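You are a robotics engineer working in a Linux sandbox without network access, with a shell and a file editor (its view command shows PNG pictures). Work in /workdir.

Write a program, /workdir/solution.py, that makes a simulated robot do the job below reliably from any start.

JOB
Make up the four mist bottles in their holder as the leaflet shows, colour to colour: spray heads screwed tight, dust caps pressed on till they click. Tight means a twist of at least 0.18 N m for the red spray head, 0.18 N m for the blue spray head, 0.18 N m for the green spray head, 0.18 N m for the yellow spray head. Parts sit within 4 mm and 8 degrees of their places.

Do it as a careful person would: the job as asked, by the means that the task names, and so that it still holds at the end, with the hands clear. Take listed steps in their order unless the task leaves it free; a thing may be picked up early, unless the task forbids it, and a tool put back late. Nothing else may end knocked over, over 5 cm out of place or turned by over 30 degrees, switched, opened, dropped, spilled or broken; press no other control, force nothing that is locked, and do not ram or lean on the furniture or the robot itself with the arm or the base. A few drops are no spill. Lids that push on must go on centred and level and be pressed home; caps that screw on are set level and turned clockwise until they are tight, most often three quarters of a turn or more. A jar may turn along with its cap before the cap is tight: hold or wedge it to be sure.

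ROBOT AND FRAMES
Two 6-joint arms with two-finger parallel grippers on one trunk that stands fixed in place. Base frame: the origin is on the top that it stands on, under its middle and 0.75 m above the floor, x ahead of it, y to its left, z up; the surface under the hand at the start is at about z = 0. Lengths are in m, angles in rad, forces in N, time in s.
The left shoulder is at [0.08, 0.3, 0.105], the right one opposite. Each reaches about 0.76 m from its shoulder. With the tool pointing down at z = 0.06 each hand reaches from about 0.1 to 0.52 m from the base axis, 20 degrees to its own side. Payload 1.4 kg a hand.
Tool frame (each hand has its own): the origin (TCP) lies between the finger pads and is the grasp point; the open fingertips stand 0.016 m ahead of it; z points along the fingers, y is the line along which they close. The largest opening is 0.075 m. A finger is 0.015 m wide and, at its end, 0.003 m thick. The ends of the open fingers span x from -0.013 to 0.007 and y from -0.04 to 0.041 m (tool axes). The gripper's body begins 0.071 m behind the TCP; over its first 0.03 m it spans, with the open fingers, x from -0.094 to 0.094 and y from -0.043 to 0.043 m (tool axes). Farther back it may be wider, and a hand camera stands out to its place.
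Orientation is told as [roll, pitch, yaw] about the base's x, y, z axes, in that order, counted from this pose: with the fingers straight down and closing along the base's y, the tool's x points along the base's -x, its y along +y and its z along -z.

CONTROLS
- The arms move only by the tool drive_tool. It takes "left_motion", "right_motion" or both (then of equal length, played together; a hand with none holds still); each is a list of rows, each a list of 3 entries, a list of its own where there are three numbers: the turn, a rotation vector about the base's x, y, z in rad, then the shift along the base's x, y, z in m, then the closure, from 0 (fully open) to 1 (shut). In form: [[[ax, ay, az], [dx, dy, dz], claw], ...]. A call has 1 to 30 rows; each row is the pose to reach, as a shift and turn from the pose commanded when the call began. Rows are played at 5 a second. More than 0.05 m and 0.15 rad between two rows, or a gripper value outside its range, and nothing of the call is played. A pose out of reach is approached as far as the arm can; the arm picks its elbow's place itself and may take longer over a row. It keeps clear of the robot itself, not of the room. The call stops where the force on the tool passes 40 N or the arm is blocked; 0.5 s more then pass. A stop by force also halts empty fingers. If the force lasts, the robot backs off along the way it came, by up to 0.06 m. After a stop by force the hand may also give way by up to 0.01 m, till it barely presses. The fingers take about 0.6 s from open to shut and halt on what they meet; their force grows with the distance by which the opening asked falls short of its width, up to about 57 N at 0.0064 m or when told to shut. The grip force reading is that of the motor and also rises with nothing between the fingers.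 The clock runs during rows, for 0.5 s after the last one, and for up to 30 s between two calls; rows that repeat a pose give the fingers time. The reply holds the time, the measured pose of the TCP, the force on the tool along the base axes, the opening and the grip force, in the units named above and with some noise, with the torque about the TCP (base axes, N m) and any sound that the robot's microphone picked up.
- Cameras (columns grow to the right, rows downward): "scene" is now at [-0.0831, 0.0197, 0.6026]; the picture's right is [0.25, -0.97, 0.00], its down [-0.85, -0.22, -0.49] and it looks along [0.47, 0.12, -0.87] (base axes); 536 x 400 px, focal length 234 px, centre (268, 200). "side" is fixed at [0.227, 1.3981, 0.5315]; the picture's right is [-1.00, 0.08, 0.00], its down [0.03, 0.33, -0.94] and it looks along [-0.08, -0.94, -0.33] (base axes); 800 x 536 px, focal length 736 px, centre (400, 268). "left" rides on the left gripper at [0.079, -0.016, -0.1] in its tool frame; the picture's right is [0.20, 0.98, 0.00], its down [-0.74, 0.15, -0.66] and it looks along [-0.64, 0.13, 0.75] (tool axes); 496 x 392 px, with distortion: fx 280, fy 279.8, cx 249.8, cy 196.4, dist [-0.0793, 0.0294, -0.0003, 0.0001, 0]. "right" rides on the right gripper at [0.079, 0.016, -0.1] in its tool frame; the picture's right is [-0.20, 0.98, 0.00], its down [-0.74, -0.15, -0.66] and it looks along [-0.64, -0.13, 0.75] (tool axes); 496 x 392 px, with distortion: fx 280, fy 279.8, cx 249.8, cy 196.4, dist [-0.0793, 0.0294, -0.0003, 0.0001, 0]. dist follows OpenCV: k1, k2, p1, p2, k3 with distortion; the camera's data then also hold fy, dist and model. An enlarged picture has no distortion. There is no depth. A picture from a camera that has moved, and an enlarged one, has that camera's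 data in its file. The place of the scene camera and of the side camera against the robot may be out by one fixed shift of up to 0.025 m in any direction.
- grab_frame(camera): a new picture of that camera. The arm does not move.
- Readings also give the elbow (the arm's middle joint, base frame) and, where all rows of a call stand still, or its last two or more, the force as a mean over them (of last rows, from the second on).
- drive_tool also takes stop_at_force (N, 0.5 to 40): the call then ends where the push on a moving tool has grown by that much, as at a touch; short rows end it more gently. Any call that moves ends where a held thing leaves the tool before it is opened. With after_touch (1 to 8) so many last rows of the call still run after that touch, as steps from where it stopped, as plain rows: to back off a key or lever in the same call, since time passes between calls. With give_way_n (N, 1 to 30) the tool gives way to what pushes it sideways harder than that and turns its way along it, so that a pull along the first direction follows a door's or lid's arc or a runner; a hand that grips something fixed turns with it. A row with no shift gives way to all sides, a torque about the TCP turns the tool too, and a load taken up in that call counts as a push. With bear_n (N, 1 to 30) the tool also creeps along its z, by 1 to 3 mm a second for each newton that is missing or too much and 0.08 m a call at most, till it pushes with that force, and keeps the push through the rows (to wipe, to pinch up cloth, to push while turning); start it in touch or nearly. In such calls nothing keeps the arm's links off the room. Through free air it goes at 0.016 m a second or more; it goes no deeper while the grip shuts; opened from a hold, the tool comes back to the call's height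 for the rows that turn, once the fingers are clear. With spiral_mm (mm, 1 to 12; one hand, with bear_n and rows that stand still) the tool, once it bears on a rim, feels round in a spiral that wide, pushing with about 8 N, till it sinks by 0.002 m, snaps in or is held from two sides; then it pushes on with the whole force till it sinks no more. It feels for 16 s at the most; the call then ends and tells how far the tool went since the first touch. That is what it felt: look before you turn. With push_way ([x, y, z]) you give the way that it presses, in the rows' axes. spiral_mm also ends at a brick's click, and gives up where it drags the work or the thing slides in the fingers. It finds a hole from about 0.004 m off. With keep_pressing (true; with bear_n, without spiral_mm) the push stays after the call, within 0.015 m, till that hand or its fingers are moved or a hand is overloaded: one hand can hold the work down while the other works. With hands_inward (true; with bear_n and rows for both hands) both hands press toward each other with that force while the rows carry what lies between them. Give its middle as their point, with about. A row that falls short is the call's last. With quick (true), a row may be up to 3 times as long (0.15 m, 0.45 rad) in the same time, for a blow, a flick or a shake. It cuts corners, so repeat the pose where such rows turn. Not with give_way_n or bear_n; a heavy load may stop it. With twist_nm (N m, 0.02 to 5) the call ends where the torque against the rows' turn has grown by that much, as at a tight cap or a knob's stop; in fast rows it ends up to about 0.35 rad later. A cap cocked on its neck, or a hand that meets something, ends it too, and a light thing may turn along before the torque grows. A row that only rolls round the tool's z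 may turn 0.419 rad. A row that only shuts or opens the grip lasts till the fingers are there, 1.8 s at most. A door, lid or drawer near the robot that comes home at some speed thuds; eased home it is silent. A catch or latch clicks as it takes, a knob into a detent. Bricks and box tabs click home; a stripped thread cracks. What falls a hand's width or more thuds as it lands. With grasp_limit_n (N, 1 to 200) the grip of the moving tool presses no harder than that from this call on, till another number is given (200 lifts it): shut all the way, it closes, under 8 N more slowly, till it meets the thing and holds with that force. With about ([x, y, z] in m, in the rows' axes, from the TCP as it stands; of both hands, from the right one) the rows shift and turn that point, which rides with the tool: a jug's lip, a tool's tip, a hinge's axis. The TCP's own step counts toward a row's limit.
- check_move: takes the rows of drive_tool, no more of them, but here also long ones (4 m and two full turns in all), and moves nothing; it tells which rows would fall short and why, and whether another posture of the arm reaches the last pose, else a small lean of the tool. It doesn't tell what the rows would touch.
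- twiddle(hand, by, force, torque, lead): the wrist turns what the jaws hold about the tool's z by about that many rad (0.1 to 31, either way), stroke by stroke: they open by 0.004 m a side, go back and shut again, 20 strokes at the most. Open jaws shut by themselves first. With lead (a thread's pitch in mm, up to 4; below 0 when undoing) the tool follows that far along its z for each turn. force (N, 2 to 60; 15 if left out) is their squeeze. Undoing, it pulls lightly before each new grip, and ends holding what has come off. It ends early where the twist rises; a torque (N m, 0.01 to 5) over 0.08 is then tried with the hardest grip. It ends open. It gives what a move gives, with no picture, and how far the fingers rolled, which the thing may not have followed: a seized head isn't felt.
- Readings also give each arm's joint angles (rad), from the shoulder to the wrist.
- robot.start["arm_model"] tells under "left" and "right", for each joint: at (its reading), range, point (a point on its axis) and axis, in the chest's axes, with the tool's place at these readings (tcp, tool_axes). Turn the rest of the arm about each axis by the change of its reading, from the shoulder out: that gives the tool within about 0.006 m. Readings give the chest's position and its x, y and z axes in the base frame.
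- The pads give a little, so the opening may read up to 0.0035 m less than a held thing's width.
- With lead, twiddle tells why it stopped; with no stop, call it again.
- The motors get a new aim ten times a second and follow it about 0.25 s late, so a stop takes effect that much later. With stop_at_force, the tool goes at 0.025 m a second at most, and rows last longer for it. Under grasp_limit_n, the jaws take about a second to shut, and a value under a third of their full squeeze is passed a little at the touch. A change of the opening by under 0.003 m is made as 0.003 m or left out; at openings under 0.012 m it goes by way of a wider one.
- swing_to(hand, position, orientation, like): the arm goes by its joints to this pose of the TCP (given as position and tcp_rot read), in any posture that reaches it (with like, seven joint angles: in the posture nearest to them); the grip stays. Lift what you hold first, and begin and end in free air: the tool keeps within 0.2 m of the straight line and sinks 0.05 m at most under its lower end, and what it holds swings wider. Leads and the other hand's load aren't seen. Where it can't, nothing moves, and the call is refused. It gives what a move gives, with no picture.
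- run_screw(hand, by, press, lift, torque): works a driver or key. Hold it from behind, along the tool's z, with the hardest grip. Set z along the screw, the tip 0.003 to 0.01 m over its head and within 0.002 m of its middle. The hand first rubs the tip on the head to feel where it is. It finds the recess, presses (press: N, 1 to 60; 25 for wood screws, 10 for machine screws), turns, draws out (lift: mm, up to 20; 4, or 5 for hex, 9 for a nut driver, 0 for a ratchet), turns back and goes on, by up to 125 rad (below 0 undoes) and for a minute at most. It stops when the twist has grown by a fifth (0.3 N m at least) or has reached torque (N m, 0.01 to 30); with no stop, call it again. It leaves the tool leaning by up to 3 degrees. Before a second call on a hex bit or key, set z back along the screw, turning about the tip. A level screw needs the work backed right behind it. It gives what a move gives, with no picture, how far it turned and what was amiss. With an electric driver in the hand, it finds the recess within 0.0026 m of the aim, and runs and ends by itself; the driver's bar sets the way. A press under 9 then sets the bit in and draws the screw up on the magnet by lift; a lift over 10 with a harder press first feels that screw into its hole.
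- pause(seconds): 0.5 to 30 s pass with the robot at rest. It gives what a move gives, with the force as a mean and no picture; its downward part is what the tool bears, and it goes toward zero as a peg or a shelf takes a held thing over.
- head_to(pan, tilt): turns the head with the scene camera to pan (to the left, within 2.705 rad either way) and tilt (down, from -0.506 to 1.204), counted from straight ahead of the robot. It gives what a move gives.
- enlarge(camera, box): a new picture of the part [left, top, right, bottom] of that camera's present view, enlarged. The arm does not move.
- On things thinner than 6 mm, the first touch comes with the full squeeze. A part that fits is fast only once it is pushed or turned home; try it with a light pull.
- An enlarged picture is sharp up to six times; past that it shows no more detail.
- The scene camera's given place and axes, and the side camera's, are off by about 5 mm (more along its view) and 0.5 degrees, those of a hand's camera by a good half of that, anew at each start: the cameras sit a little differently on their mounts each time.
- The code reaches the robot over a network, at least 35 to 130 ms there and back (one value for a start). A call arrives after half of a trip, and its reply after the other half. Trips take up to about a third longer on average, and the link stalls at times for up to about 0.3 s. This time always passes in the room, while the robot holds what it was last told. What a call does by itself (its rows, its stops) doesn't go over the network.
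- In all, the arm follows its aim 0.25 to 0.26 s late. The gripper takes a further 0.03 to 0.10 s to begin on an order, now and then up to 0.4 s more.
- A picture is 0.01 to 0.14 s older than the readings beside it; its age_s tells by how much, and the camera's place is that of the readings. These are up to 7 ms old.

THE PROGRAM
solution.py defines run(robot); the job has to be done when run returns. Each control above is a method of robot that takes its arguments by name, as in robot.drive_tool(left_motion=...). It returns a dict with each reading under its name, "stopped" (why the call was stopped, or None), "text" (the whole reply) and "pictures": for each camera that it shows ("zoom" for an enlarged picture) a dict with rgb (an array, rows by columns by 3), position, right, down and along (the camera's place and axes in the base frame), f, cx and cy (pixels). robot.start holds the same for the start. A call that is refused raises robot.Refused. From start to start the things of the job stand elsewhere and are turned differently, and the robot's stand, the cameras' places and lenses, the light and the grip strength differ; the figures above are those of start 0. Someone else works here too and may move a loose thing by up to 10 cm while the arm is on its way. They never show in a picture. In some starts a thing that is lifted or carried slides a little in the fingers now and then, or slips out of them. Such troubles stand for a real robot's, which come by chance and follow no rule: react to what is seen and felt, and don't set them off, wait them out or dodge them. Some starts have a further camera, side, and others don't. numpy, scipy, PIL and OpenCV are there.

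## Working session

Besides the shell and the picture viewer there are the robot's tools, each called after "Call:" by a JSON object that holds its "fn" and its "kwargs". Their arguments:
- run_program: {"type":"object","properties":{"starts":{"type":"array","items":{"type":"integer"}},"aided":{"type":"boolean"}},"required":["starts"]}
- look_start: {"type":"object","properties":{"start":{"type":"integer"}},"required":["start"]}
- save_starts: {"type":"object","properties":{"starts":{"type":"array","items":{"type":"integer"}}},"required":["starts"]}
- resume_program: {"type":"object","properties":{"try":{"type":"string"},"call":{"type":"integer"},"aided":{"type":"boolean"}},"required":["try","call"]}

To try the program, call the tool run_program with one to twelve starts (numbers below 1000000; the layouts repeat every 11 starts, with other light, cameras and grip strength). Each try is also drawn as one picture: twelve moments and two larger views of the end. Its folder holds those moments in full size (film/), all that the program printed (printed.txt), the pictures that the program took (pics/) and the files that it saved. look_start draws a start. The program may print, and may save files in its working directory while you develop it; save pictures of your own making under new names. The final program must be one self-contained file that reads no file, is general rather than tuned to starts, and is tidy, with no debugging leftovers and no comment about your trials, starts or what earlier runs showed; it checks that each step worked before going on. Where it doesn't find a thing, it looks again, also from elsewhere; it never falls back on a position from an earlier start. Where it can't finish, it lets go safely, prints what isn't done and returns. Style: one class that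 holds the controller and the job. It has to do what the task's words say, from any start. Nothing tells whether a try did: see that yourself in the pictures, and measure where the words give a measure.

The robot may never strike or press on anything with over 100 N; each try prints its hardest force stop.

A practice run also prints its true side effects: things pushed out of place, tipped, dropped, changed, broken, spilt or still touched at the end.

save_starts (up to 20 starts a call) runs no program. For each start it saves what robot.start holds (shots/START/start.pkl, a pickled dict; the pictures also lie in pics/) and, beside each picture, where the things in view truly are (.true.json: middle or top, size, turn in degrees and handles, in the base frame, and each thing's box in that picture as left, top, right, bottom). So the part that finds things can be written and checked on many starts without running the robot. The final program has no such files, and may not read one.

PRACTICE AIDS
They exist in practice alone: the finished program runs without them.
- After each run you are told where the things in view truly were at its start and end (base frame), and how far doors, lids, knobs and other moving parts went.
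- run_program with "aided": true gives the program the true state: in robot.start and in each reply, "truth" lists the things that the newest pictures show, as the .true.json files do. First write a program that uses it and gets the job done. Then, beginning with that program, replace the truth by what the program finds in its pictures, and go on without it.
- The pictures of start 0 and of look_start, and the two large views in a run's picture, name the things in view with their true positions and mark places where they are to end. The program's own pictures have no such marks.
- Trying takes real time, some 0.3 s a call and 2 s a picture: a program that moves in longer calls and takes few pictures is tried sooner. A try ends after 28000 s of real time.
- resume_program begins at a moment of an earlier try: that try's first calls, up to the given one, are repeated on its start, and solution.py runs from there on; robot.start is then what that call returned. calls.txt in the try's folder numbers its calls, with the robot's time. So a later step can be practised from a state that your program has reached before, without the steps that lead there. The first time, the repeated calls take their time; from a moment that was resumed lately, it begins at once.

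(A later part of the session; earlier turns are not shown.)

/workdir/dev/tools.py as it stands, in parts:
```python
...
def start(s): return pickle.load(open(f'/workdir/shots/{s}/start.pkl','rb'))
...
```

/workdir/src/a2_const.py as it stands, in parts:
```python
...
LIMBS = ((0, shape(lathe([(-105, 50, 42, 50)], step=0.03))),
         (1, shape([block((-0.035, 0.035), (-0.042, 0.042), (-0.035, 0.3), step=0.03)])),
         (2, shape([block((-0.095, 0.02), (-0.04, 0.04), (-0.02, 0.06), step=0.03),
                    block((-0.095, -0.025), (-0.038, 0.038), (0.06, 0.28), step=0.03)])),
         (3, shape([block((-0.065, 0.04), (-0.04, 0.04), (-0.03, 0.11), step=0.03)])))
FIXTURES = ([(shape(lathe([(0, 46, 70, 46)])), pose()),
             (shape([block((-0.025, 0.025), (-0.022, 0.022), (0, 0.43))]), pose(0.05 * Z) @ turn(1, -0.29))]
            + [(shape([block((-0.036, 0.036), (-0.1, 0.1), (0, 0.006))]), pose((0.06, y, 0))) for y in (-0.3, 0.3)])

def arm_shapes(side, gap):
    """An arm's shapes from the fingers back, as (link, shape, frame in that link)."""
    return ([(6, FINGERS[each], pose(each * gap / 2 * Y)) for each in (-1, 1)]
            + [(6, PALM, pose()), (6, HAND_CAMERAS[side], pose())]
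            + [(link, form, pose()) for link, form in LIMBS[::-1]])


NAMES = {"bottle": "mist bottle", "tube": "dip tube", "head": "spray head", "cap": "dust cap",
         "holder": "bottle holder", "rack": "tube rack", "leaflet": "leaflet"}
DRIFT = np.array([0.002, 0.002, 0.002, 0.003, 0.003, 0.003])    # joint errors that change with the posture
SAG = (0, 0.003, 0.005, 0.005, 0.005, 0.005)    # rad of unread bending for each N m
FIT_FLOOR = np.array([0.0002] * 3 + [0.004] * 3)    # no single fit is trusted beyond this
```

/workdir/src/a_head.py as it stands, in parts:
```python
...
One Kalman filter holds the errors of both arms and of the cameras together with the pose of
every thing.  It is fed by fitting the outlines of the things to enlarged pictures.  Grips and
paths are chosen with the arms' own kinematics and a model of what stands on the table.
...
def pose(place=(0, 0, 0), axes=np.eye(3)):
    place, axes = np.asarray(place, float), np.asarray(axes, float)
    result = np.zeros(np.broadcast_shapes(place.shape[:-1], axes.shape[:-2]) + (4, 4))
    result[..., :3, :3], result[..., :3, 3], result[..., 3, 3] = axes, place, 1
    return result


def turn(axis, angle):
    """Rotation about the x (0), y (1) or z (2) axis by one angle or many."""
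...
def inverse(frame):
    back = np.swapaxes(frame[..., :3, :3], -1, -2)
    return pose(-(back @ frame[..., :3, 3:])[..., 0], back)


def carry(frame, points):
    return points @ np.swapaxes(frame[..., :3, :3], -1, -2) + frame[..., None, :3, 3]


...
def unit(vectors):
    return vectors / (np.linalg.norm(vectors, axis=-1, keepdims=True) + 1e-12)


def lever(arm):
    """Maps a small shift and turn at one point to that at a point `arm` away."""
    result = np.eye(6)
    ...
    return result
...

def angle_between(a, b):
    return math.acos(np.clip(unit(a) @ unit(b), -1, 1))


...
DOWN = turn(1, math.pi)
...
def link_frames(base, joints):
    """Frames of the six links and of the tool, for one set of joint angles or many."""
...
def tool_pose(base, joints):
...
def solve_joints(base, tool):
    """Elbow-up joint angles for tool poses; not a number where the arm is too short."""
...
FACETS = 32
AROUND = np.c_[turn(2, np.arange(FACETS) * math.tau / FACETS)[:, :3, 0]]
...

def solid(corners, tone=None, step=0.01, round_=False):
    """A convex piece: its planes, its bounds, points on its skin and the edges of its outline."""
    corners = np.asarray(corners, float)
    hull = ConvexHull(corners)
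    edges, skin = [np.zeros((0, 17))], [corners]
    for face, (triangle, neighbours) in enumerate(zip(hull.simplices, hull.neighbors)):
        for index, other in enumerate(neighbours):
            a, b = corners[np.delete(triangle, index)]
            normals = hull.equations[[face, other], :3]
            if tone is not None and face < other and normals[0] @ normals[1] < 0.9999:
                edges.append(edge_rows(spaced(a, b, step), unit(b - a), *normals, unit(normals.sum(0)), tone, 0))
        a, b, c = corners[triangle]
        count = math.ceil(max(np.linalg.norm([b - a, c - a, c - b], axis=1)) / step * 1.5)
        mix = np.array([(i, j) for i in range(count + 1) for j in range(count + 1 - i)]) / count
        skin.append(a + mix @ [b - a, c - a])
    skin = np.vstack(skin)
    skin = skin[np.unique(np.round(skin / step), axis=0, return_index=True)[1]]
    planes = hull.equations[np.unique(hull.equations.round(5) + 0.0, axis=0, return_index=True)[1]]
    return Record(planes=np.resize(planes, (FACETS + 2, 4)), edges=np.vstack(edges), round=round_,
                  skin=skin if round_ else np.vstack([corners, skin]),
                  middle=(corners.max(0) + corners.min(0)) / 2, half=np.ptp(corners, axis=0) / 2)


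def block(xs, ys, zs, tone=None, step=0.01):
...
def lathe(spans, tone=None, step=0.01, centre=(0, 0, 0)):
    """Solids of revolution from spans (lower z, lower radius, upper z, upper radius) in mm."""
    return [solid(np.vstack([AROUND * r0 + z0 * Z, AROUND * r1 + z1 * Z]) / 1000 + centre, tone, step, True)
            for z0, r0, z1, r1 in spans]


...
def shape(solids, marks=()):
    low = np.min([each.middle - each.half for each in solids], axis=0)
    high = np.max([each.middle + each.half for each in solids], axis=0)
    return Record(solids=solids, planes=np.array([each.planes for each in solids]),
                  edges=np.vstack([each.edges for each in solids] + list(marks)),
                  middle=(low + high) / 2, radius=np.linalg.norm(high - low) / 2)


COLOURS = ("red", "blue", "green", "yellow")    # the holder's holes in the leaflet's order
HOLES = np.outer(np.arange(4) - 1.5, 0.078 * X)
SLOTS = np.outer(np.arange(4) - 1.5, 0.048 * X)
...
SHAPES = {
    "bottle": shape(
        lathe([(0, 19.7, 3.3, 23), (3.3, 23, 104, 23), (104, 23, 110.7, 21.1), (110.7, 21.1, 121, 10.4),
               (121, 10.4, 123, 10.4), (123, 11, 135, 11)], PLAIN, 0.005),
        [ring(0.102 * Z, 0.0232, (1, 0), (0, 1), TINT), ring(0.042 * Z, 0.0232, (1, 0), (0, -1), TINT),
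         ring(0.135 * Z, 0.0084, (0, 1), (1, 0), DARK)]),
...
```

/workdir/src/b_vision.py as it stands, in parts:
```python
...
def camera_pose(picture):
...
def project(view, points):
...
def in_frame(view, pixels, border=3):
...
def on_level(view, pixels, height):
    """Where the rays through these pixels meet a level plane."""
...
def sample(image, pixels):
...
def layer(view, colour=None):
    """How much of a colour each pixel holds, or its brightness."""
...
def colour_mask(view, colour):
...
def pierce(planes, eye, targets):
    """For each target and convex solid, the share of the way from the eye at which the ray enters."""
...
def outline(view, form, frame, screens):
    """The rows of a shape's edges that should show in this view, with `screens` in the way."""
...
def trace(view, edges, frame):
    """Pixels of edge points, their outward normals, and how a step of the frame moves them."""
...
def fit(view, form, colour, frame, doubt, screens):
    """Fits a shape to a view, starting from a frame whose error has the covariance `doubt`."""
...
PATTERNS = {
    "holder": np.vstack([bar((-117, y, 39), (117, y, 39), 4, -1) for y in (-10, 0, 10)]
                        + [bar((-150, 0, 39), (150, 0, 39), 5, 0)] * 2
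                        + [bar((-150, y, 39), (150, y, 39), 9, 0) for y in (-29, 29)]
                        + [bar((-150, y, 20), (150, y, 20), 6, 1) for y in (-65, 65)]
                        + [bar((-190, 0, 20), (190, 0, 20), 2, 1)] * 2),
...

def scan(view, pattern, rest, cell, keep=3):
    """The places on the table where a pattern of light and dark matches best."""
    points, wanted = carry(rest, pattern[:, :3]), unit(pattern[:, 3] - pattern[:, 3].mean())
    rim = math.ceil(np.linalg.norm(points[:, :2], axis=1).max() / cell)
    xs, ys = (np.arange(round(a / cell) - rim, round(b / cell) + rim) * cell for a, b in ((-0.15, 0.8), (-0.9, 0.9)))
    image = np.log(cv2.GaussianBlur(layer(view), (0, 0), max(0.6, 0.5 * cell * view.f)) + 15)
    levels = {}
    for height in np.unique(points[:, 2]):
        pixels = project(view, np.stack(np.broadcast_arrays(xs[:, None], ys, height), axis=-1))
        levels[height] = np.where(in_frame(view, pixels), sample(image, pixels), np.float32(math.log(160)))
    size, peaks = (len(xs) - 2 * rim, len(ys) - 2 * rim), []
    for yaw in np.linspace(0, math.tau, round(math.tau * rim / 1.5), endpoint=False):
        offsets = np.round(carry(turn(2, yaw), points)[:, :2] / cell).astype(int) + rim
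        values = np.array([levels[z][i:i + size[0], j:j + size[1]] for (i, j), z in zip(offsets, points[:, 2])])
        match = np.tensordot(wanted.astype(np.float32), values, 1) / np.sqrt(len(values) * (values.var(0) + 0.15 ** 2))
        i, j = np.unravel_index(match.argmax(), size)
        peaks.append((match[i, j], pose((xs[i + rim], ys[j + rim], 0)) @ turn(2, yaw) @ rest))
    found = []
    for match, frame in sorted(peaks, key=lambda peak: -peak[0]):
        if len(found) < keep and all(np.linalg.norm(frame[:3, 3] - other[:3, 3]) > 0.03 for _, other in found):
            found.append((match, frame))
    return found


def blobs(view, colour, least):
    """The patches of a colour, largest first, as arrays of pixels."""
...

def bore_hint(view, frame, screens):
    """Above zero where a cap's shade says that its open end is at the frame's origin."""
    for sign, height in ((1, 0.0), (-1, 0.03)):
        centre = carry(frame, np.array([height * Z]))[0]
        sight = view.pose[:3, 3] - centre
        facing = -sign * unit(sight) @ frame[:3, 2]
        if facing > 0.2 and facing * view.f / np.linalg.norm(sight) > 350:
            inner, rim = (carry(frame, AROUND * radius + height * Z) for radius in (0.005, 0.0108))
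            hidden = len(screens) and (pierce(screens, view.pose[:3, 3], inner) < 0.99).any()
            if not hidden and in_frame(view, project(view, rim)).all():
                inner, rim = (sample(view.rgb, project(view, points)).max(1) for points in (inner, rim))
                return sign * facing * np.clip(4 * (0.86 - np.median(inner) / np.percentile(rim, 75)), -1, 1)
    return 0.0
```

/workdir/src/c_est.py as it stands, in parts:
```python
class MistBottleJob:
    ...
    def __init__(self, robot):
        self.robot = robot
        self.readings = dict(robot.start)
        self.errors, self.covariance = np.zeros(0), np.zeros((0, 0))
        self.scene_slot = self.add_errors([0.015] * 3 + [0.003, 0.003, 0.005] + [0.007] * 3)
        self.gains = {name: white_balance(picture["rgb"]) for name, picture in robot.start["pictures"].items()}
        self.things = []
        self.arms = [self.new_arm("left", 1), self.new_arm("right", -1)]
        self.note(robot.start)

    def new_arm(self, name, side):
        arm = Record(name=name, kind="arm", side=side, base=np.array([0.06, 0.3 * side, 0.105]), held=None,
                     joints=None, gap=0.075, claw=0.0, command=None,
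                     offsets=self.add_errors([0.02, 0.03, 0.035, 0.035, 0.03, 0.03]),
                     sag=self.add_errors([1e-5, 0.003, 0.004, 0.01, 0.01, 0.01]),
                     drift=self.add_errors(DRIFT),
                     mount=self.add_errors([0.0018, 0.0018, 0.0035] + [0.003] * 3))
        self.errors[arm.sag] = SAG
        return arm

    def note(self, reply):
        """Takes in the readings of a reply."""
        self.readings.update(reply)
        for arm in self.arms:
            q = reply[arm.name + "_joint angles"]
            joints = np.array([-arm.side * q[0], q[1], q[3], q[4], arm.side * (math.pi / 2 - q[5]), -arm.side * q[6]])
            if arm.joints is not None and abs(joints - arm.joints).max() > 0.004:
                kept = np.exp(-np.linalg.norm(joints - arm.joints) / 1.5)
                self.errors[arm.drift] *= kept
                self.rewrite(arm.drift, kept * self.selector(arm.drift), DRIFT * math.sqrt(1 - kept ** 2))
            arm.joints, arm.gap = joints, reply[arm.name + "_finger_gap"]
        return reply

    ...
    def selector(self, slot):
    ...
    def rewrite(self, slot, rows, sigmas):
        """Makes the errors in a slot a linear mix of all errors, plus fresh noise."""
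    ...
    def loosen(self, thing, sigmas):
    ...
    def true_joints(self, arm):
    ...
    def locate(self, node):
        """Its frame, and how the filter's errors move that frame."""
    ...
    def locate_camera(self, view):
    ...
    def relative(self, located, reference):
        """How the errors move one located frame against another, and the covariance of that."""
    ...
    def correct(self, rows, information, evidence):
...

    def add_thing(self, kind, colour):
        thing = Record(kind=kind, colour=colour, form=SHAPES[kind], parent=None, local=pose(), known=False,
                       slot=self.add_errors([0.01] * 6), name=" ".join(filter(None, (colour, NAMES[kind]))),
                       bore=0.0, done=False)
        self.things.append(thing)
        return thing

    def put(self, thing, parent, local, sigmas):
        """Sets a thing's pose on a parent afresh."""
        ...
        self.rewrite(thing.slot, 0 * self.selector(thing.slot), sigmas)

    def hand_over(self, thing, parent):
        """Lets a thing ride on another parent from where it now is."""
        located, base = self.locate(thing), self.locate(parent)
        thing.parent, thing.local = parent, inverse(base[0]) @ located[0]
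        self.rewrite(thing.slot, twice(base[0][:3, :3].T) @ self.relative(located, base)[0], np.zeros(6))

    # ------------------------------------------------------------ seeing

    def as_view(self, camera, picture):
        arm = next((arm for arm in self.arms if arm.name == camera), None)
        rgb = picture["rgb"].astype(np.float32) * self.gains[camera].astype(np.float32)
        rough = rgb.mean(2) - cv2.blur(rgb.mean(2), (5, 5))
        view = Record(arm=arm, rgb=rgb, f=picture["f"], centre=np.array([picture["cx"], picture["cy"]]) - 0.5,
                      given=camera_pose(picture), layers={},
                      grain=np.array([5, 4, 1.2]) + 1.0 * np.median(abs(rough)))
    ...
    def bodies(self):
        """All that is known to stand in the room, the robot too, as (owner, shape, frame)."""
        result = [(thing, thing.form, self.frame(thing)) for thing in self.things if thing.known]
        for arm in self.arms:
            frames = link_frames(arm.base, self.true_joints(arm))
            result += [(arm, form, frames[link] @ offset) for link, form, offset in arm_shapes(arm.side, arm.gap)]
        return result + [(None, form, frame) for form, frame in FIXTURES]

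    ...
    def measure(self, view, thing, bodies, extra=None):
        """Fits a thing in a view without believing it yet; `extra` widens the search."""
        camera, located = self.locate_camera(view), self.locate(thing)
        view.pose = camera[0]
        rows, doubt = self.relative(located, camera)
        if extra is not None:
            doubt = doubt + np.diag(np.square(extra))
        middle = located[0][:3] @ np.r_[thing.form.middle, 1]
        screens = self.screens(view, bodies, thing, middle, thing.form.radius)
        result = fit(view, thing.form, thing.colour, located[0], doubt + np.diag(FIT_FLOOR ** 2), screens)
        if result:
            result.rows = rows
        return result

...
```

View /tmp/a.png

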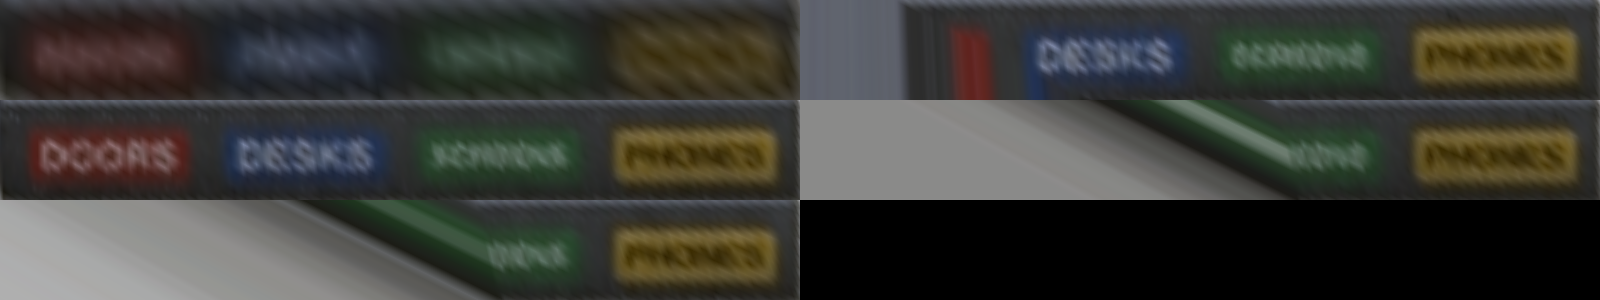

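```bash
cd /workdir/src; python - <<'E'
import re
s=open('a_head.py').read()
s=s.replace('''def solid(corners, tone=None, step=0.01, round_=False):
    """A convex piece: its planes, its bounds, points on its skin and the edges of its outline."""''','''def solid(corners, tone=None, step=0.01, taper=np.nan):
    """A convex piece: its planes, bounds, skin points and edges.  Only round ones have a taper."""''')
s=s.replace('''edges=np.vstack(edges), round=round_,
                  skin=skin if round_ else np.vstack([corners, skin]),''','''edges=np.vstack(edges), taper=taper,
                  corners=corners, skin=np.vstack([corners, skin]) if np.isnan(taper) else skin,''')
s=s.replace('''    return [solid(np.vstack([AROUND * r0 + z0 * Z, AROUND * r1 + z1 * Z]) / 1000 + centre, tone, step, True)
            for z0, r0, z1, r1 in spans]''','''    return [solid(np.vstack([AROUND * r0 + z0 * Z, AROUND * r1 + z1 * Z]) / 1000 + centre, tone, step,
                  (r1 - r0) / (z1 - z0)) for z0, r0, z1, r1 in spans]''')
s=s.replace('''                  middle=(low + high) / 2, radius=np.linalg.norm(high - low) / 2)''','''                  middle=(low + high) / 2, radius=np.linalg.norm(high - low) / 2,
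                  corners=np.array(list(itertools.product(*zip(low, high)))))''')
s=s.replace('''def angle_between(a, b):''','''def heading(vector):
    return math.atan2(vector[1], vector[0])


def angle_between(a, b):''')
open('a_head.py','w').write(s)

s=open('a2_const.py').read()
s=s.replace('''             (shape([block((-0.025, 0.025), (-0.022, 0.022), (0, 0.43))]), pose(0.05 * Z) @ turn(1, -0.29))]''','''             (shape([block((-0.025, 0.025), (-0.022, 0.022), (0, 0.43))]), pose(0.05 * Z) @ turn(1, -0.29))]''')
s=s.replace('''def arm_shapes(side, gap):''','''OUT_OF_BOUNDS = shape([block((-1, 1.2), (-1.2, 1.2), (-0.2, 0), step=1),
                       block((-0.17, -0.02), (-0.07, 0.09), (0.42, 0.7), step=1)])    # the table and the head
EASEL = turn(0, math.radians(-30))
BACKDROP = shape([block((-0.2, 0.2), (0.06, 0.22), (0, 0.1), step=1),
                  block((-1.2, 1.2), (0.22, 0.3), (0, 0.45), step=1)])    # the leaflet's stand and the wall


def arm_shapes(side, gap):''')
s=s.replace('''"leaflet": "leaflet"}''','''"leaflet": "leaflet", "jaws": "jaws"}''')
s=s.replace("SAG = (0, 0.003, 0.005, 0.005, 0.005, 0.005)","SAG = (0, 0.003, 0.005, 0.005, 0.015, 0.005)")
s+='''
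# The ways in which each kind of thing can rest on the table, with its coloured middle over the origin.
LYING = turn(1, math.pi / 2)
RESTS = {"bottle": (pose((-0.072, 0, 0.023)) @ LYING, pose()),
         "tube": (pose((-0.1, 0, 0.002)) @ turn(1, math.radians(85.8)),),
         "head": (pose((-0.017, 0, 0.0189)) @ turn(1, math.radians(105.8)), pose()),
         "cap": (pose((-0.015, 0, 0.0117)) @ LYING, pose()),
         "holder": (pose(),), "rack": (pose(),), "leaflet": (EASEL,)}
MIDDLES = {"bottle": 0.072, "tube": 0.1, "head": 0.018, "cap": 0.015}
FLIPS = {"cap": pose(0.03 * Z) @ turn(0, math.pi), "holder": turn(2, math.pi)}    # they look alike either way
LABEL = shape(lathe([(42, 23, 102, 23)]))
GOOD_FIT = {"head": 0.62, "cap": 0.62, "holder": 0.68, "bottle": 0.55, "rack": 0.66, "tube": 0.55, "leaflet": 0.5}


def on_table(place, yaw):
    """Standard errors of a thing that rests on the table."""
    return np.array([place, place, 0.0004, 0.008, 0.008, yaw])


def is_upright(frame):
    return abs(frame[2, 2]) > 0.7


def laid_down(kind, frame):
    """The rest pose on the table that is nearest to a frame."""
    if kind not in MIDDLES:
        return pose(frame[:3, 3] * (1, 1, 0)) @ turn(2, heading(frame[:3, 0])) @ RESTS[kind][0]
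    middle = pose((frame[:3, 3] + MIDDLES[kind] * frame[:3, 2]) * (1, 1, 0))
    if is_upright(frame) and kind != "tube":
        return middle @ (FLIPS[kind] if frame[2, 2] < 0 and kind in FLIPS else pose())
    return middle @ turn(2, heading(frame[:3, 2])) @ RESTS[kind][0]
'''
open('a2_const.py','w').write(s)

s=open('b_vision.py').read()
s=s[:s.index('def bore_hint')]+'''def silhouette(view, form, frame, border=0):
    mask = np.zeros(view.rgb.shape[:2], np.uint8)
    for piece in form.solids:
        points = carry(frame, piece.corners)
        if ((points - view.pose[:3, 3]) @ view.pose[:3, 2]).min() > 0.02:
            hull = cv2.convexHull(np.round(project(view, points) * 4).astype(np.int32))
            cv2.fillConvexPoly(mask, hull, 1, shift=2)
            if border >= 1:
                cv2.polylines(mask, [hull], True, 1, int(2 * min(border, 40)), shift=2)
    return mask > 0


def unhidden(view, points, screens):
    return in_frame(view, project(view, points)) & (pierce(screens, view.pose[:3, 3], points).min(1, initial=2) > 1)


def coverage(view, kind, colour, result, patch, screens):
    """How well a fitted part and a patch of its colour cover one another, from 0 to 1."""
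    mask = silhouette(view, LABEL if kind == "bottle" else SHAPES[kind], result.frame, 1 + 0.001 * result.scale)
    inside = mask[tuple(patch.astype(int).T[::-1])].mean()
    if kind == "bottle":
        return inside * min(1, (len(patch) / max(mask.sum(), 1) / 0.25) ** 0.5)
    points = carry(result.frame, np.vstack([piece.skin[::9] * (0.7, 0.7, 0.9) for piece in SHAPES[kind].solids]))
    pixels = project(view, points[unhidden(view, points, screens)])
    filled = colour_mask(view, colour)[tuple(pixels.round().astype(int).T[::-1])]
    return inside ** 3 * min(1, filled.sum() / max(len(filled), len(points) / 2) / 0.9)


def bore_hint(view, frame, screens):
    """Above zero where a cap's shade says that its open end is at the frame's origin."""
    for sign, height in ((1, 0.0), (-1, 0.03)):
        sight = view.pose[:3, 3] - frame[:3, 3] - height * frame[:3, 2]
        facing = -sign * unit(sight) @ frame[:3, 2]
        inner, rim = (carry(frame, AROUND * radius + height * Z) for radius in (0.005, 0.0108))
        if facing > 0.2 and facing * view.f / np.linalg.norm(sight) > 350 and unhidden(view, inner, screens).all():
            inner, rim = (sample(view.rgb, project(view, points)).max(1) for points in (inner, rim))
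            return sign * facing * np.clip(4 * (0.86 - np.median(inner) / np.percentile(rim, 75)), -1, 1)
    return 0.0


def label_hint(view, frame, screens):
    """Above zero where the holder's labels say that its holes run in the order of the colours."""
    for sign, guess in ((1, frame), (-1, frame @ FLIPS["holder"])):
        sight = view.pose[:3, 3] - guess[:3, 3] + 0.036 * guess[:3, 1]
        facing = -unit(sight) @ guess[:3, 1]
        if facing * view.f / np.linalg.norm(sight) > 120:
            votes = []
            for colour, hole in zip(COLOURS, HOLES):
                points = carry(guess, hole + list(itertools.product((-0.027, -0.01, 0.01, 0.027), (-0.0365,),
                                                                    (0.012, 0.018, 0.025))))
                if unhidden(view, points, screens).all():
                    pixels = project(view, points)
                    tint = sample(layer(view, colour), pixels) / (sample(view.rgb, pixels).max(1) + 10)
                    votes.append(1 if np.percentile(tint, 65) > 0.17 else -1)
            return sign * facing * sum(votes) / 2
    return 0.0


HINTS = {"cap": bore_hint, "holder": label_hint}
'''
open('b_vision.py','w').write(s)

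s=open('c_est.py').read()
s=s[:s.index('    # ------------------------------------------------------------ seeing')]
s=s.replace('''        self.things = []
        self.arms = [self.new_arm("left", 1), self.new_arm("right", -1)]
        self.note(robot.start)
''','''        self.random = np.random.default_rng(1)
        self.things = []
        self.arms = [self.new_arm("left", 1), self.new_arm("right", -1)]
        self.note(robot.start)
        self.lenses = {name: self.as_view(name, robot.start["pictures"][name]) for name in ("scene", "left", "right")}
        self.leaflet, self.holder, self.rack, self.jaws = map(self.add_thing, ("leaflet", "holder", "rack", "jaws"))
        self.bottles, self.heads, self.caps = ([self.add_thing(kind, colour) for colour in COLOURS]
                                               for kind in ("bottle", "head", "cap"))
        self.tubes = [self.add_thing("tube") for _ in SLOTS]
''')
s=s.replace('''joints=None, gap=0.075, claw=0.0, command=None,''','''joints=None, aim=None, gap=0.075, claw=0.0, grip=None,''')
s=s.replace('''            if arm.joints is not None and abs''','''            tool = pose(reply[arm.name + "_position"], Rotation.from_euler(
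                "xyz", reply[arm.name + "_tcp_rot"]).as_matrix()) @ DOWN
            spin = tool_pose(arm.base, joints)
            finer = solve_joints(arm.base, tool)
            if abs(finer - joints).max() < 0.003:
                joints = finer
            if arm.joints is not None and abs''').replace('''            spin = tool_pose(arm.base, joints)
''','')
s=s.replace('''    def add_thing(self, kind, colour):''','''    def add_thing(self, kind, colour=None):''').replace("bore=0.0, done=False","sense=0.0, done=False")
s=s.replace('''        self.readings = dict(robot.start)
''','').replace('''        self.readings.update(reply)
''','')
s+='''    def flip(self, thing):
        """Turns a thing that looks alike either way end for end."""
        flipped = thing.local @ FLIPS[thing.kind]
        self.rewrite(thing.slot, lever(flipped[:3, 3] - thing.local[:3, 3]) @ self.selector(thing.slot), np.zeros(6))
        thing.local, thing.sense = flipped, -thing.sense

'''
open('c_est.py','w').write(s)
E
cat > b2_plan.py <<'E'


# ---------------------------------------------------------------- grips and clearance

PARK = np.array([0, -0.9, 2.0, -0.2, 0, 0])
SPINS = turn(2, np.radians(np.arange(0, 360, 10)))
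PITCH = 0.0028
TIGHT = 0.25    # N m, well over what the job asks for


def style(stations, point, leans, best_lean, opening, back, lift, **more):
    """Grips at heights on a part's axis, with the tool leaning from that axis by some degrees."""
    grips = [pose(station * Z) @ turn(1, -math.radians(lean)) @ DOWN @ pose(-np.array(point))
             for station in stations for lean in leans]
    dislike = [0.15 * rank + 0.002 * abs(abs(lean) - best_lean) for rank in range(len(stations)) for lean in leans]
    return Record(grips=np.array(grips), dislike=np.array(dislike), opening=opening, back=back, lift=lift,
                  station=stations[0], **more)


# `entry` lists the heights over its seat at which a carried part is looked at and lined up.
STYLES = {
    "bottle": style((0.09, 0.07), (-0.004, 0, 0.003), range(-110, 111, 10), 25, 0.075, 0.075, 0.065,
                    width=0.046, force=20, entry=(0.043,)),
    "tube": style((0.1265,), (0.0005, 0, 0.0105), range(-110, 111, 10), 60, 0.03, 0.055, 0.138,
                  width=0.0098, force=15, entry=(0.125, 0.02)),
    "head": style((0.009,), (-0.002, 0, 0.008), range(-130, 131, 10), 85, 0.05, 0.055, 0.06,
                  width=0.03, force=20, entry=(0.028, 0.011)),
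    "cap": style((0.017,), (-0.002, 0, 0.009), range(-130, 131, 10), 80, 0.044, 0.055, 0.06,
                 width=0.0233, force=20, entry=(0.03,)),
    "screw": style((0.0105,), (-0.003, 0, 0.008), range(0, 51, 5), 0, 0.046, 0.045, 0.01, width=0.03),
    "press": style((0.03,), (0.004, 0, 0.0154), range(0, 61, 10), 15, 0.0, 0.02, 0.03),
}
SEATS = {"bottle": pose(0.005 * Z), "tube": pose(0.019 * Z), "head": pose(0.129 * Z), "cap": pose(0.02 * Z)}
HEAD_HOME, CAP_HOME = 0.12, 0.0187    # heights on the bottle and on the head when screwed and pressed home


def spun(frames):
    """Frames of round parts turned about their axes in steps, the first with its y level."""
    level = frames @ turn(2, np.arctan2(frames[..., 2, 1], frames[..., 2, 0]))
    return level[..., None, :, :] @ SPINS


def obstacles(bodies):
    """The solids of some bodies as arrays, each solid about its own middle."""
    pieces = [(piece, frame) for _, form, frame in bodies for piece in form.solids]
    return Record(inverse=inverse(np.array([frame @ pose(piece.middle) for piece, frame in pieces])),
                  sizes=np.array([np.r_[piece.half, piece.taper] for piece, _ in pieces]))


def distances(points, sizes):
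    """Signed distances from points, given in the solids' frames, to boxes and cones."""
    (x, y, z), (a, b, c, taper) = np.moveaxis(points, -1, 0), np.moveaxis(sizes, -1, 0)
    radial = (np.hypot(x, y) - a + abs(taper) * c - taper * np.clip(z, -c, c)) / np.hypot(1, taper)
    boxy = np.isnan(taper)
    gaps = np.where(boxy, abs(x) - a, radial), np.where(boxy, abs(y) - b, -1), abs(z) - c
    return np.sqrt(sum(gap.clip(0) ** 2 for gap in gaps)) + functools.reduce(np.maximum, gaps).clip(None, 0)


def clearance(arm, joints, gap, world, load=None, enough=0.025):
    """The room round an arm and its load in many postures, less a pad that grows away from the fingertips."""
    frames = link_frames(arm.base, joints)
    least = np.full(len(joints), enough)
    own = obstacles([(arm, form, pose()) for link, form in LIMBS if link < 2])
    places = np.concatenate([np.broadcast_to(world.inverse, (len(joints),) + world.inverse.shape),
                             own.inverse @ inverse(frames[:, [1, 0]])], axis=1)
    sizes = np.vstack([world.sizes, own.sizes + [[0, 0, 0, 0], [0.022, 0.022, 0.02, 0]]])
    for link, form, offset in arm_shapes(arm.side, gap)[:-1] + ([(6, load.form, load.local)] if load else []):
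        placed = frames[:, link] @ offset
        count = len(sizes) if link == 6 else len(world.sizes)
        centres = np.einsum("nmij,nj->nmi", places[:, :count, :3], placed @ np.r_[form.middle, 1])
        rows, columns = np.nonzero(distances(centres, sizes[:count]) < form.radius + 0.012 + least[:, None].clip(0))
        local = places[rows, columns] @ placed[rows]
        for piece in form.solids:
            pad = 0.012 if link < 6 else max(0, -0.07 * offset[2] @ np.r_[piece.middle, 1])
            apart = distances(local[:, :3] @ np.r_[piece.middle, 1], sizes[columns]) - np.linalg.norm(piece.half)
            near = (apart - pad < least[rows]) & (least[rows] > -0.01)
            apart = distances(carry(local[near], piece.skin), sizes[columns[near], None]).min(1, initial=1)
            np.minimum.at(least, rows[near], apart - pad)
    return least


def joint_line(start, end, step=0.04):
    return np.linspace(start, end, math.ceil(abs(end - start).max() / step) + 2)


def longest_run(flags):
    """Indices of the longest stretch of true flags round a circle."""
    runs = [list(group) for good, group in itertools.groupby(range(2 * len(flags)), lambda i: flags[i % len(flags)])
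            if good]
    return np.array(max(runs, key=len, default=[]), int)[:len(flags)] % len(flags)
E
cat > d_see.py <<'E'
    # ------------------------------------------------------------ seeing

    def as_view(self, camera, picture):
        arm = next((arm for arm in self.arms if arm.name == camera), None)
        rgb = picture["rgb"].astype(np.float32) * self.gains[camera].astype(np.float32)
        rough = rgb.mean(2) - cv2.blur(rgb.mean(2), (5, 5))
        view = Record(name=camera, arm=arm, rgb=rgb, f=picture["f"], given=camera_pose(picture), layers={},
                      centre=np.array([picture["cx"], picture["cy"]]) - 0.5,
                      grain=np.array([5, 4, 1.2]) + np.median(abs(rough)))
        view.pose = self.locate_camera(view)[0]
        return view

    def shoot(self, camera, points=None, margin=0.012):
        """A picture of a camera's whole view, or enlarged round some points."""
        lens = self.lenses[camera]
        size = np.array(lens.rgb.shape[1::-1])
        half = middle = size / 2
        if points is not None:
            lens.pose = self.locate_camera(lens)[0]
            around = points[:, None] + margin * np.vstack([lens.pose[:3, :2].T, -lens.pose[:3, :2].T])
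            pixels = project(lens, around.reshape(-1, 3)).clip(0, size)
            half = size * np.clip((np.ptp(pixels, axis=0) / size).max(), 1 / 6, 1) / 2
            middle = np.clip((pixels.min(0) + pixels.max(0)) / 2, half, size - half)
        box = [round(float(edge)) for edge in np.r_[middle - half, middle + half]]
        return self.as_view(camera, self.robot.enlarge(camera=camera, box=box)["pictures"]["zoom"])

    def turn_head(self, pan, tilt):
        self.note(self.robot.head_to(pan=float(pan), tilt=float(np.clip(tilt, 0, 1.2))))
        self.lenses["scene"] = self.shoot("scene")
        return self.lenses["scene"]

    def face(self, points):
        """Turns the head to some points unless they are well in view."""
        lens = self.lenses["scene"]
        if not in_frame(lens, project(lens, points), 50).all():
            sight = points.mean(0) - lens.pose[:3, 3]
            self.turn_head(np.clip(heading(sight), -1.3, 1.3), math.atan2(-sight[2], math.hypot(*sight[:2])))

    def bounds(self, *things):
        return np.vstack([carry(self.frame(thing), thing.form.corners) for thing in things])

    def bodies(self):
        """All that is known to stand in the room, the robot too, as (owner, shape, frame)."""
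        result = [(thing, thing.form, self.frame(thing)) for thing in self.things if thing.known]
        if self.leaflet.known:
            result.append((self.leaflet, BACKDROP, self.frame(self.leaflet) @ inverse(EASEL)))
        for arm in self.arms:
            frames = link_frames(arm.base, self.true_joints(arm))
            result += [(arm, form, frames[link] @ offset) for link, form, offset in arm_shapes(arm.side, arm.gap)]
        return result + [(None, form, frame) for form, frame in FIXTURES]

    def screens(self, view, owner, middle, radius):
        """Planes of the solids, other than the owner's, that may hide a ball from the camera."""
        eye, found = view.pose[:3, 3], [np.zeros((0, FACETS + 2, 4))]
        for other, form, frame in self.bodies():
            centre = frame[:3] @ np.r_[form.middle, 1] - eye
            share = np.clip(centre @ (middle - eye) / np.sum((middle - eye) ** 2), 0, 1)
            near = np.linalg.norm(centre - share * (middle - eye)) < form.radius + radius
            if near and not (owner is not None and other is owner):
                found.append(form.planes @ inverse(frame))
        return np.concatenate(found)

    def measure(self, view, thing, extra=0):
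        """Fits a thing in a view without believing it yet; `extra` widens the search."""
        camera, located = self.locate_camera(view), self.locate(thing)
        view.pose = camera[0]
        middle = located[0][:3] @ np.r_[thing.form.middle, 1]
        sight = middle - view.pose[:3, 3]
        field = math.atan2(math.hypot(*view.rgb.shape[:2]) / 2, view.f)
        axis = view.pose[:3, :3] @ np.r_[np.array(view.rgb.shape[1::-1]) / 2 - view.centre, view.f]
        if angle_between(sight, axis) > 1.3 * field + math.asin(min(1, thing.form.radius / np.linalg.norm(sight))):
            return None
        rows, doubt = self.relative(located, camera)
        screens = self.screens(view, thing.parent if thing is self.jaws else thing, middle, thing.form.radius)
        result = fit(view, thing.form, thing.colour, located[0], doubt + np.diag(FIT_FLOOR ** 2 + extra ** 2), screens)
        if result:
            result.rows, result.screens = rows, screens
        return result

    def believe(self, result):
        temper = np.linalg.inv(np.eye(6) + result.information * FIT_FLOOR ** 2)
        self.correct(result.rows, temper @ result.information, temper @ result.evidence)

    def convincing(self, thing, result, stricter=0.0):
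        return (result is not None and result.quality > GOOD_FIT[thing.kind] + stricter
                and result.surprise < 25 and result.good.sum() > 12)

    def see(self, view, wanted=(), leeway=np.array([0.004] * 3 + [0.08] * 3)):
        """Corrects the filter with every known thing that shows, and gives those things.

        A wanted thing that is not where it should be is sought within the leeway.
        """
        seen, order = [], list(GOOD_FIT)
        known = sorted((thing for thing in self.things if thing.known and thing.kind in order),
                       key=lambda thing: order.index(thing.kind))
        for thing, extra in [(thing, 0) for thing in known] + [(thing, leeway) for thing in wanted]:
            if thing in seen or not thing.known:
                continue
            result = self.measure(view, thing, extra)
            if self.convincing(thing, result, 0.06 * np.any(extra)):
                self.loosen(thing, extra * np.ones(6))
                self.believe(result)
                self.tell_ends(view, thing, result)
                seen.append(thing)
        return seen

    def tell_ends(self, view, thing, result):
        """Gathers the evidence on which way round a loose cap or the holder lies."""
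        if thing.kind in HINTS and thing.parent is None and abs(thing.sense) < 3:
            thing.sense += HINTS[thing.kind](view, result.frame, result.screens)
            if thing.sense < 0:
                self.flip(thing)

    def doubt(self, thing, reference, height=0.0):
        """The standard error, sideways, of a point on a thing's axis against another thing."""
        frame, rows = self.locate(thing)
        point = frame @ pose(height * Z), lever(height * frame[:3, 2]) @ rows
        return math.sqrt(np.trace(self.relative(point, self.locate(reference))[1][:2, :2]))

    # ------------------------------------------------------------ finding

    def adopt(self, view, thing, frame, result):
        """Takes a thing to rest on the table as fitted, starting from that frame."""
        self.put(thing, None, frame, on_table(0.1, 1))
        result.rows = self.relative(self.locate(thing), self.locate_camera(view))[0]
        self.believe(result)
        thing.sense = 0.0

    def find_large(self, thing, views):
        """Seeks the leaflet, the holder or the rack by its pattern, and makes sure from nearer."""
        guesses = []
        for view in views:
            view.pose = self.locate_camera(view)[0]
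            for match, frame in scan(view, PATTERNS[thing.kind], RESTS[thing.kind][0], CELLS[thing.kind]):
                for shift in (-0.048, 0, 0.048) if thing is self.rack else (0,):
                    self.put(thing, None, frame @ pose(shift * X), on_table(0.008, 0.05))
                    result = self.measure(view, thing)
                    if result and result.good.sum() > 20 and (thing is not self.leaflet or frame[0, 1] > 0.4):
                        guesses.append((match * result.quality, laid_down(thing.kind, result.frame)))
        for _, frame in sorted(guesses, key=lambda guess: -guess[0])[:4]:
            self.put(thing, None, frame, on_table(0.008, 0.03))
            self.face(self.bounds(thing))
            view = self.shoot("scene", self.bounds(thing), 0.03)
            result = self.measure(view, thing)
            if self.convincing(thing, result):
                self.adopt(view, thing, frame, result)
                self.tell_ends(view, thing, result)
                return
        thing.known = False

    def strays(self, view, colour):
        """The patches of a colour that no known part explains and that may be a part on the table."""
        view.pose = self.locate_camera(view)[0]
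        for patch in blobs(view, colour, 5):
            explained = np.zeros(len(patch), bool)
            for thing in self.things:
                if thing.known and thing.colour == colour:
                    border = 2 + 0.004 * view.f / np.linalg.norm(self.frame(thing)[:3, 3] - view.pose[:3, 3])
                    explained |= silhouette(view, thing.form, self.frame(thing), border)[tuple(patch.astype(int).T[::-1])]
            patch, spots = patch[~explained], []
            for height, area in ((0.014, 0.00012), (0.07, 0.0004)) if explained.mean() < 0.7 else ():
                spot = on_level(view, patch.mean(0), height)[0]
                scale = view.f / ((spot - view.pose[:3, 3]) @ view.pose[:3, 2])
                reach = min(np.linalg.norm(spot - arm.base) for arm in self.arms)
                if area < len(patch) / scale ** 2 < 0.005 and reach < 0.74 and spot[0] > -0.12:
                    spots += [spot] * int(unhidden(view, spot[None] + 0.008 * Z, self.screens(view, None, spot, 0))[0])
            if spots:
                yield patch, np.array(spots)

    def identify(self, view, colour, patch):
        """Tries every loose part of a colour, in every way that it can rest, on a patch."""
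        tries, middle = [], on_level(view, patch.mean(0), 0.04)[0]
        for thing in self.things:
            if thing.colour != colour or thing.known and thing.parent is not None:
                continue
            screens = self.screens(view, thing, middle, 0.12)
            for rest in RESTS[thing.kind]:
                spot = on_level(view, patch.mean(0), rest[2] @ (0, 0, MIDDLES[thing.kind], 1))[0] * (1, 1, 0)
                doubt = np.diag(on_table(0.011 if thing.kind == "bottle" else 0.003, 0.17) ** 2 + FIT_FLOOR ** 2)
                doubt[2, 2] += 0.002 ** 2
                yaws = [0] if is_upright(rest) else np.arange(0, math.pi if thing.kind == "cap" else math.tau, 0.449)
                for frame in pose(spot) @ turn(2, np.array(yaws)) @ rest:
                    result = fit(view, thing.form, colour, frame, doubt, screens)
                    if self.convincing(thing, result):
                        result.screens = screens
                        score = result.quality * coverage(view, thing.kind, colour, result, patch, screens)
                        tries.append((score, thing, frame, result))
        score, thing, frame, result = max(tries, key=lambda each: each[0], default=(0, None, None, None))
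        if score > (0.7 if thing and thing.known else 0.5):
            self.adopt(view, thing, frame, result)
            self.tell_ends(view, thing, result)

    def missing(self, colour):
        return [thing for thing in self.things if thing.colour == colour and not thing.known]

    def search(self, view):
        """Looks closely at the stray patches in a camera's present view while their colour is missing."""
        for colour in COLOURS:
            for _, spots in self.strays(view, colour) if self.missing(colour) else ():
                close = self.shoot(view.name, spots, 0.085)
                for patch, _ in self.strays(close, colour):
                    if self.missing(colour) and in_frame(close, patch, 8).all():
                        self.identify(close, colour, patch)
                if not self.missing(colour):
                    break

E
python - <<'E'
s=open('/workdir/src/b_vision.py').read()
s=s.replace('''}


def scan(''','''}
CELLS = {"holder": 0.008, "rack": 0.006, "leaflet": 0.012}


def scan(''')
open('/workdir/src/b_vision.py','w').write(s)
E
```

```text
(no output)
```

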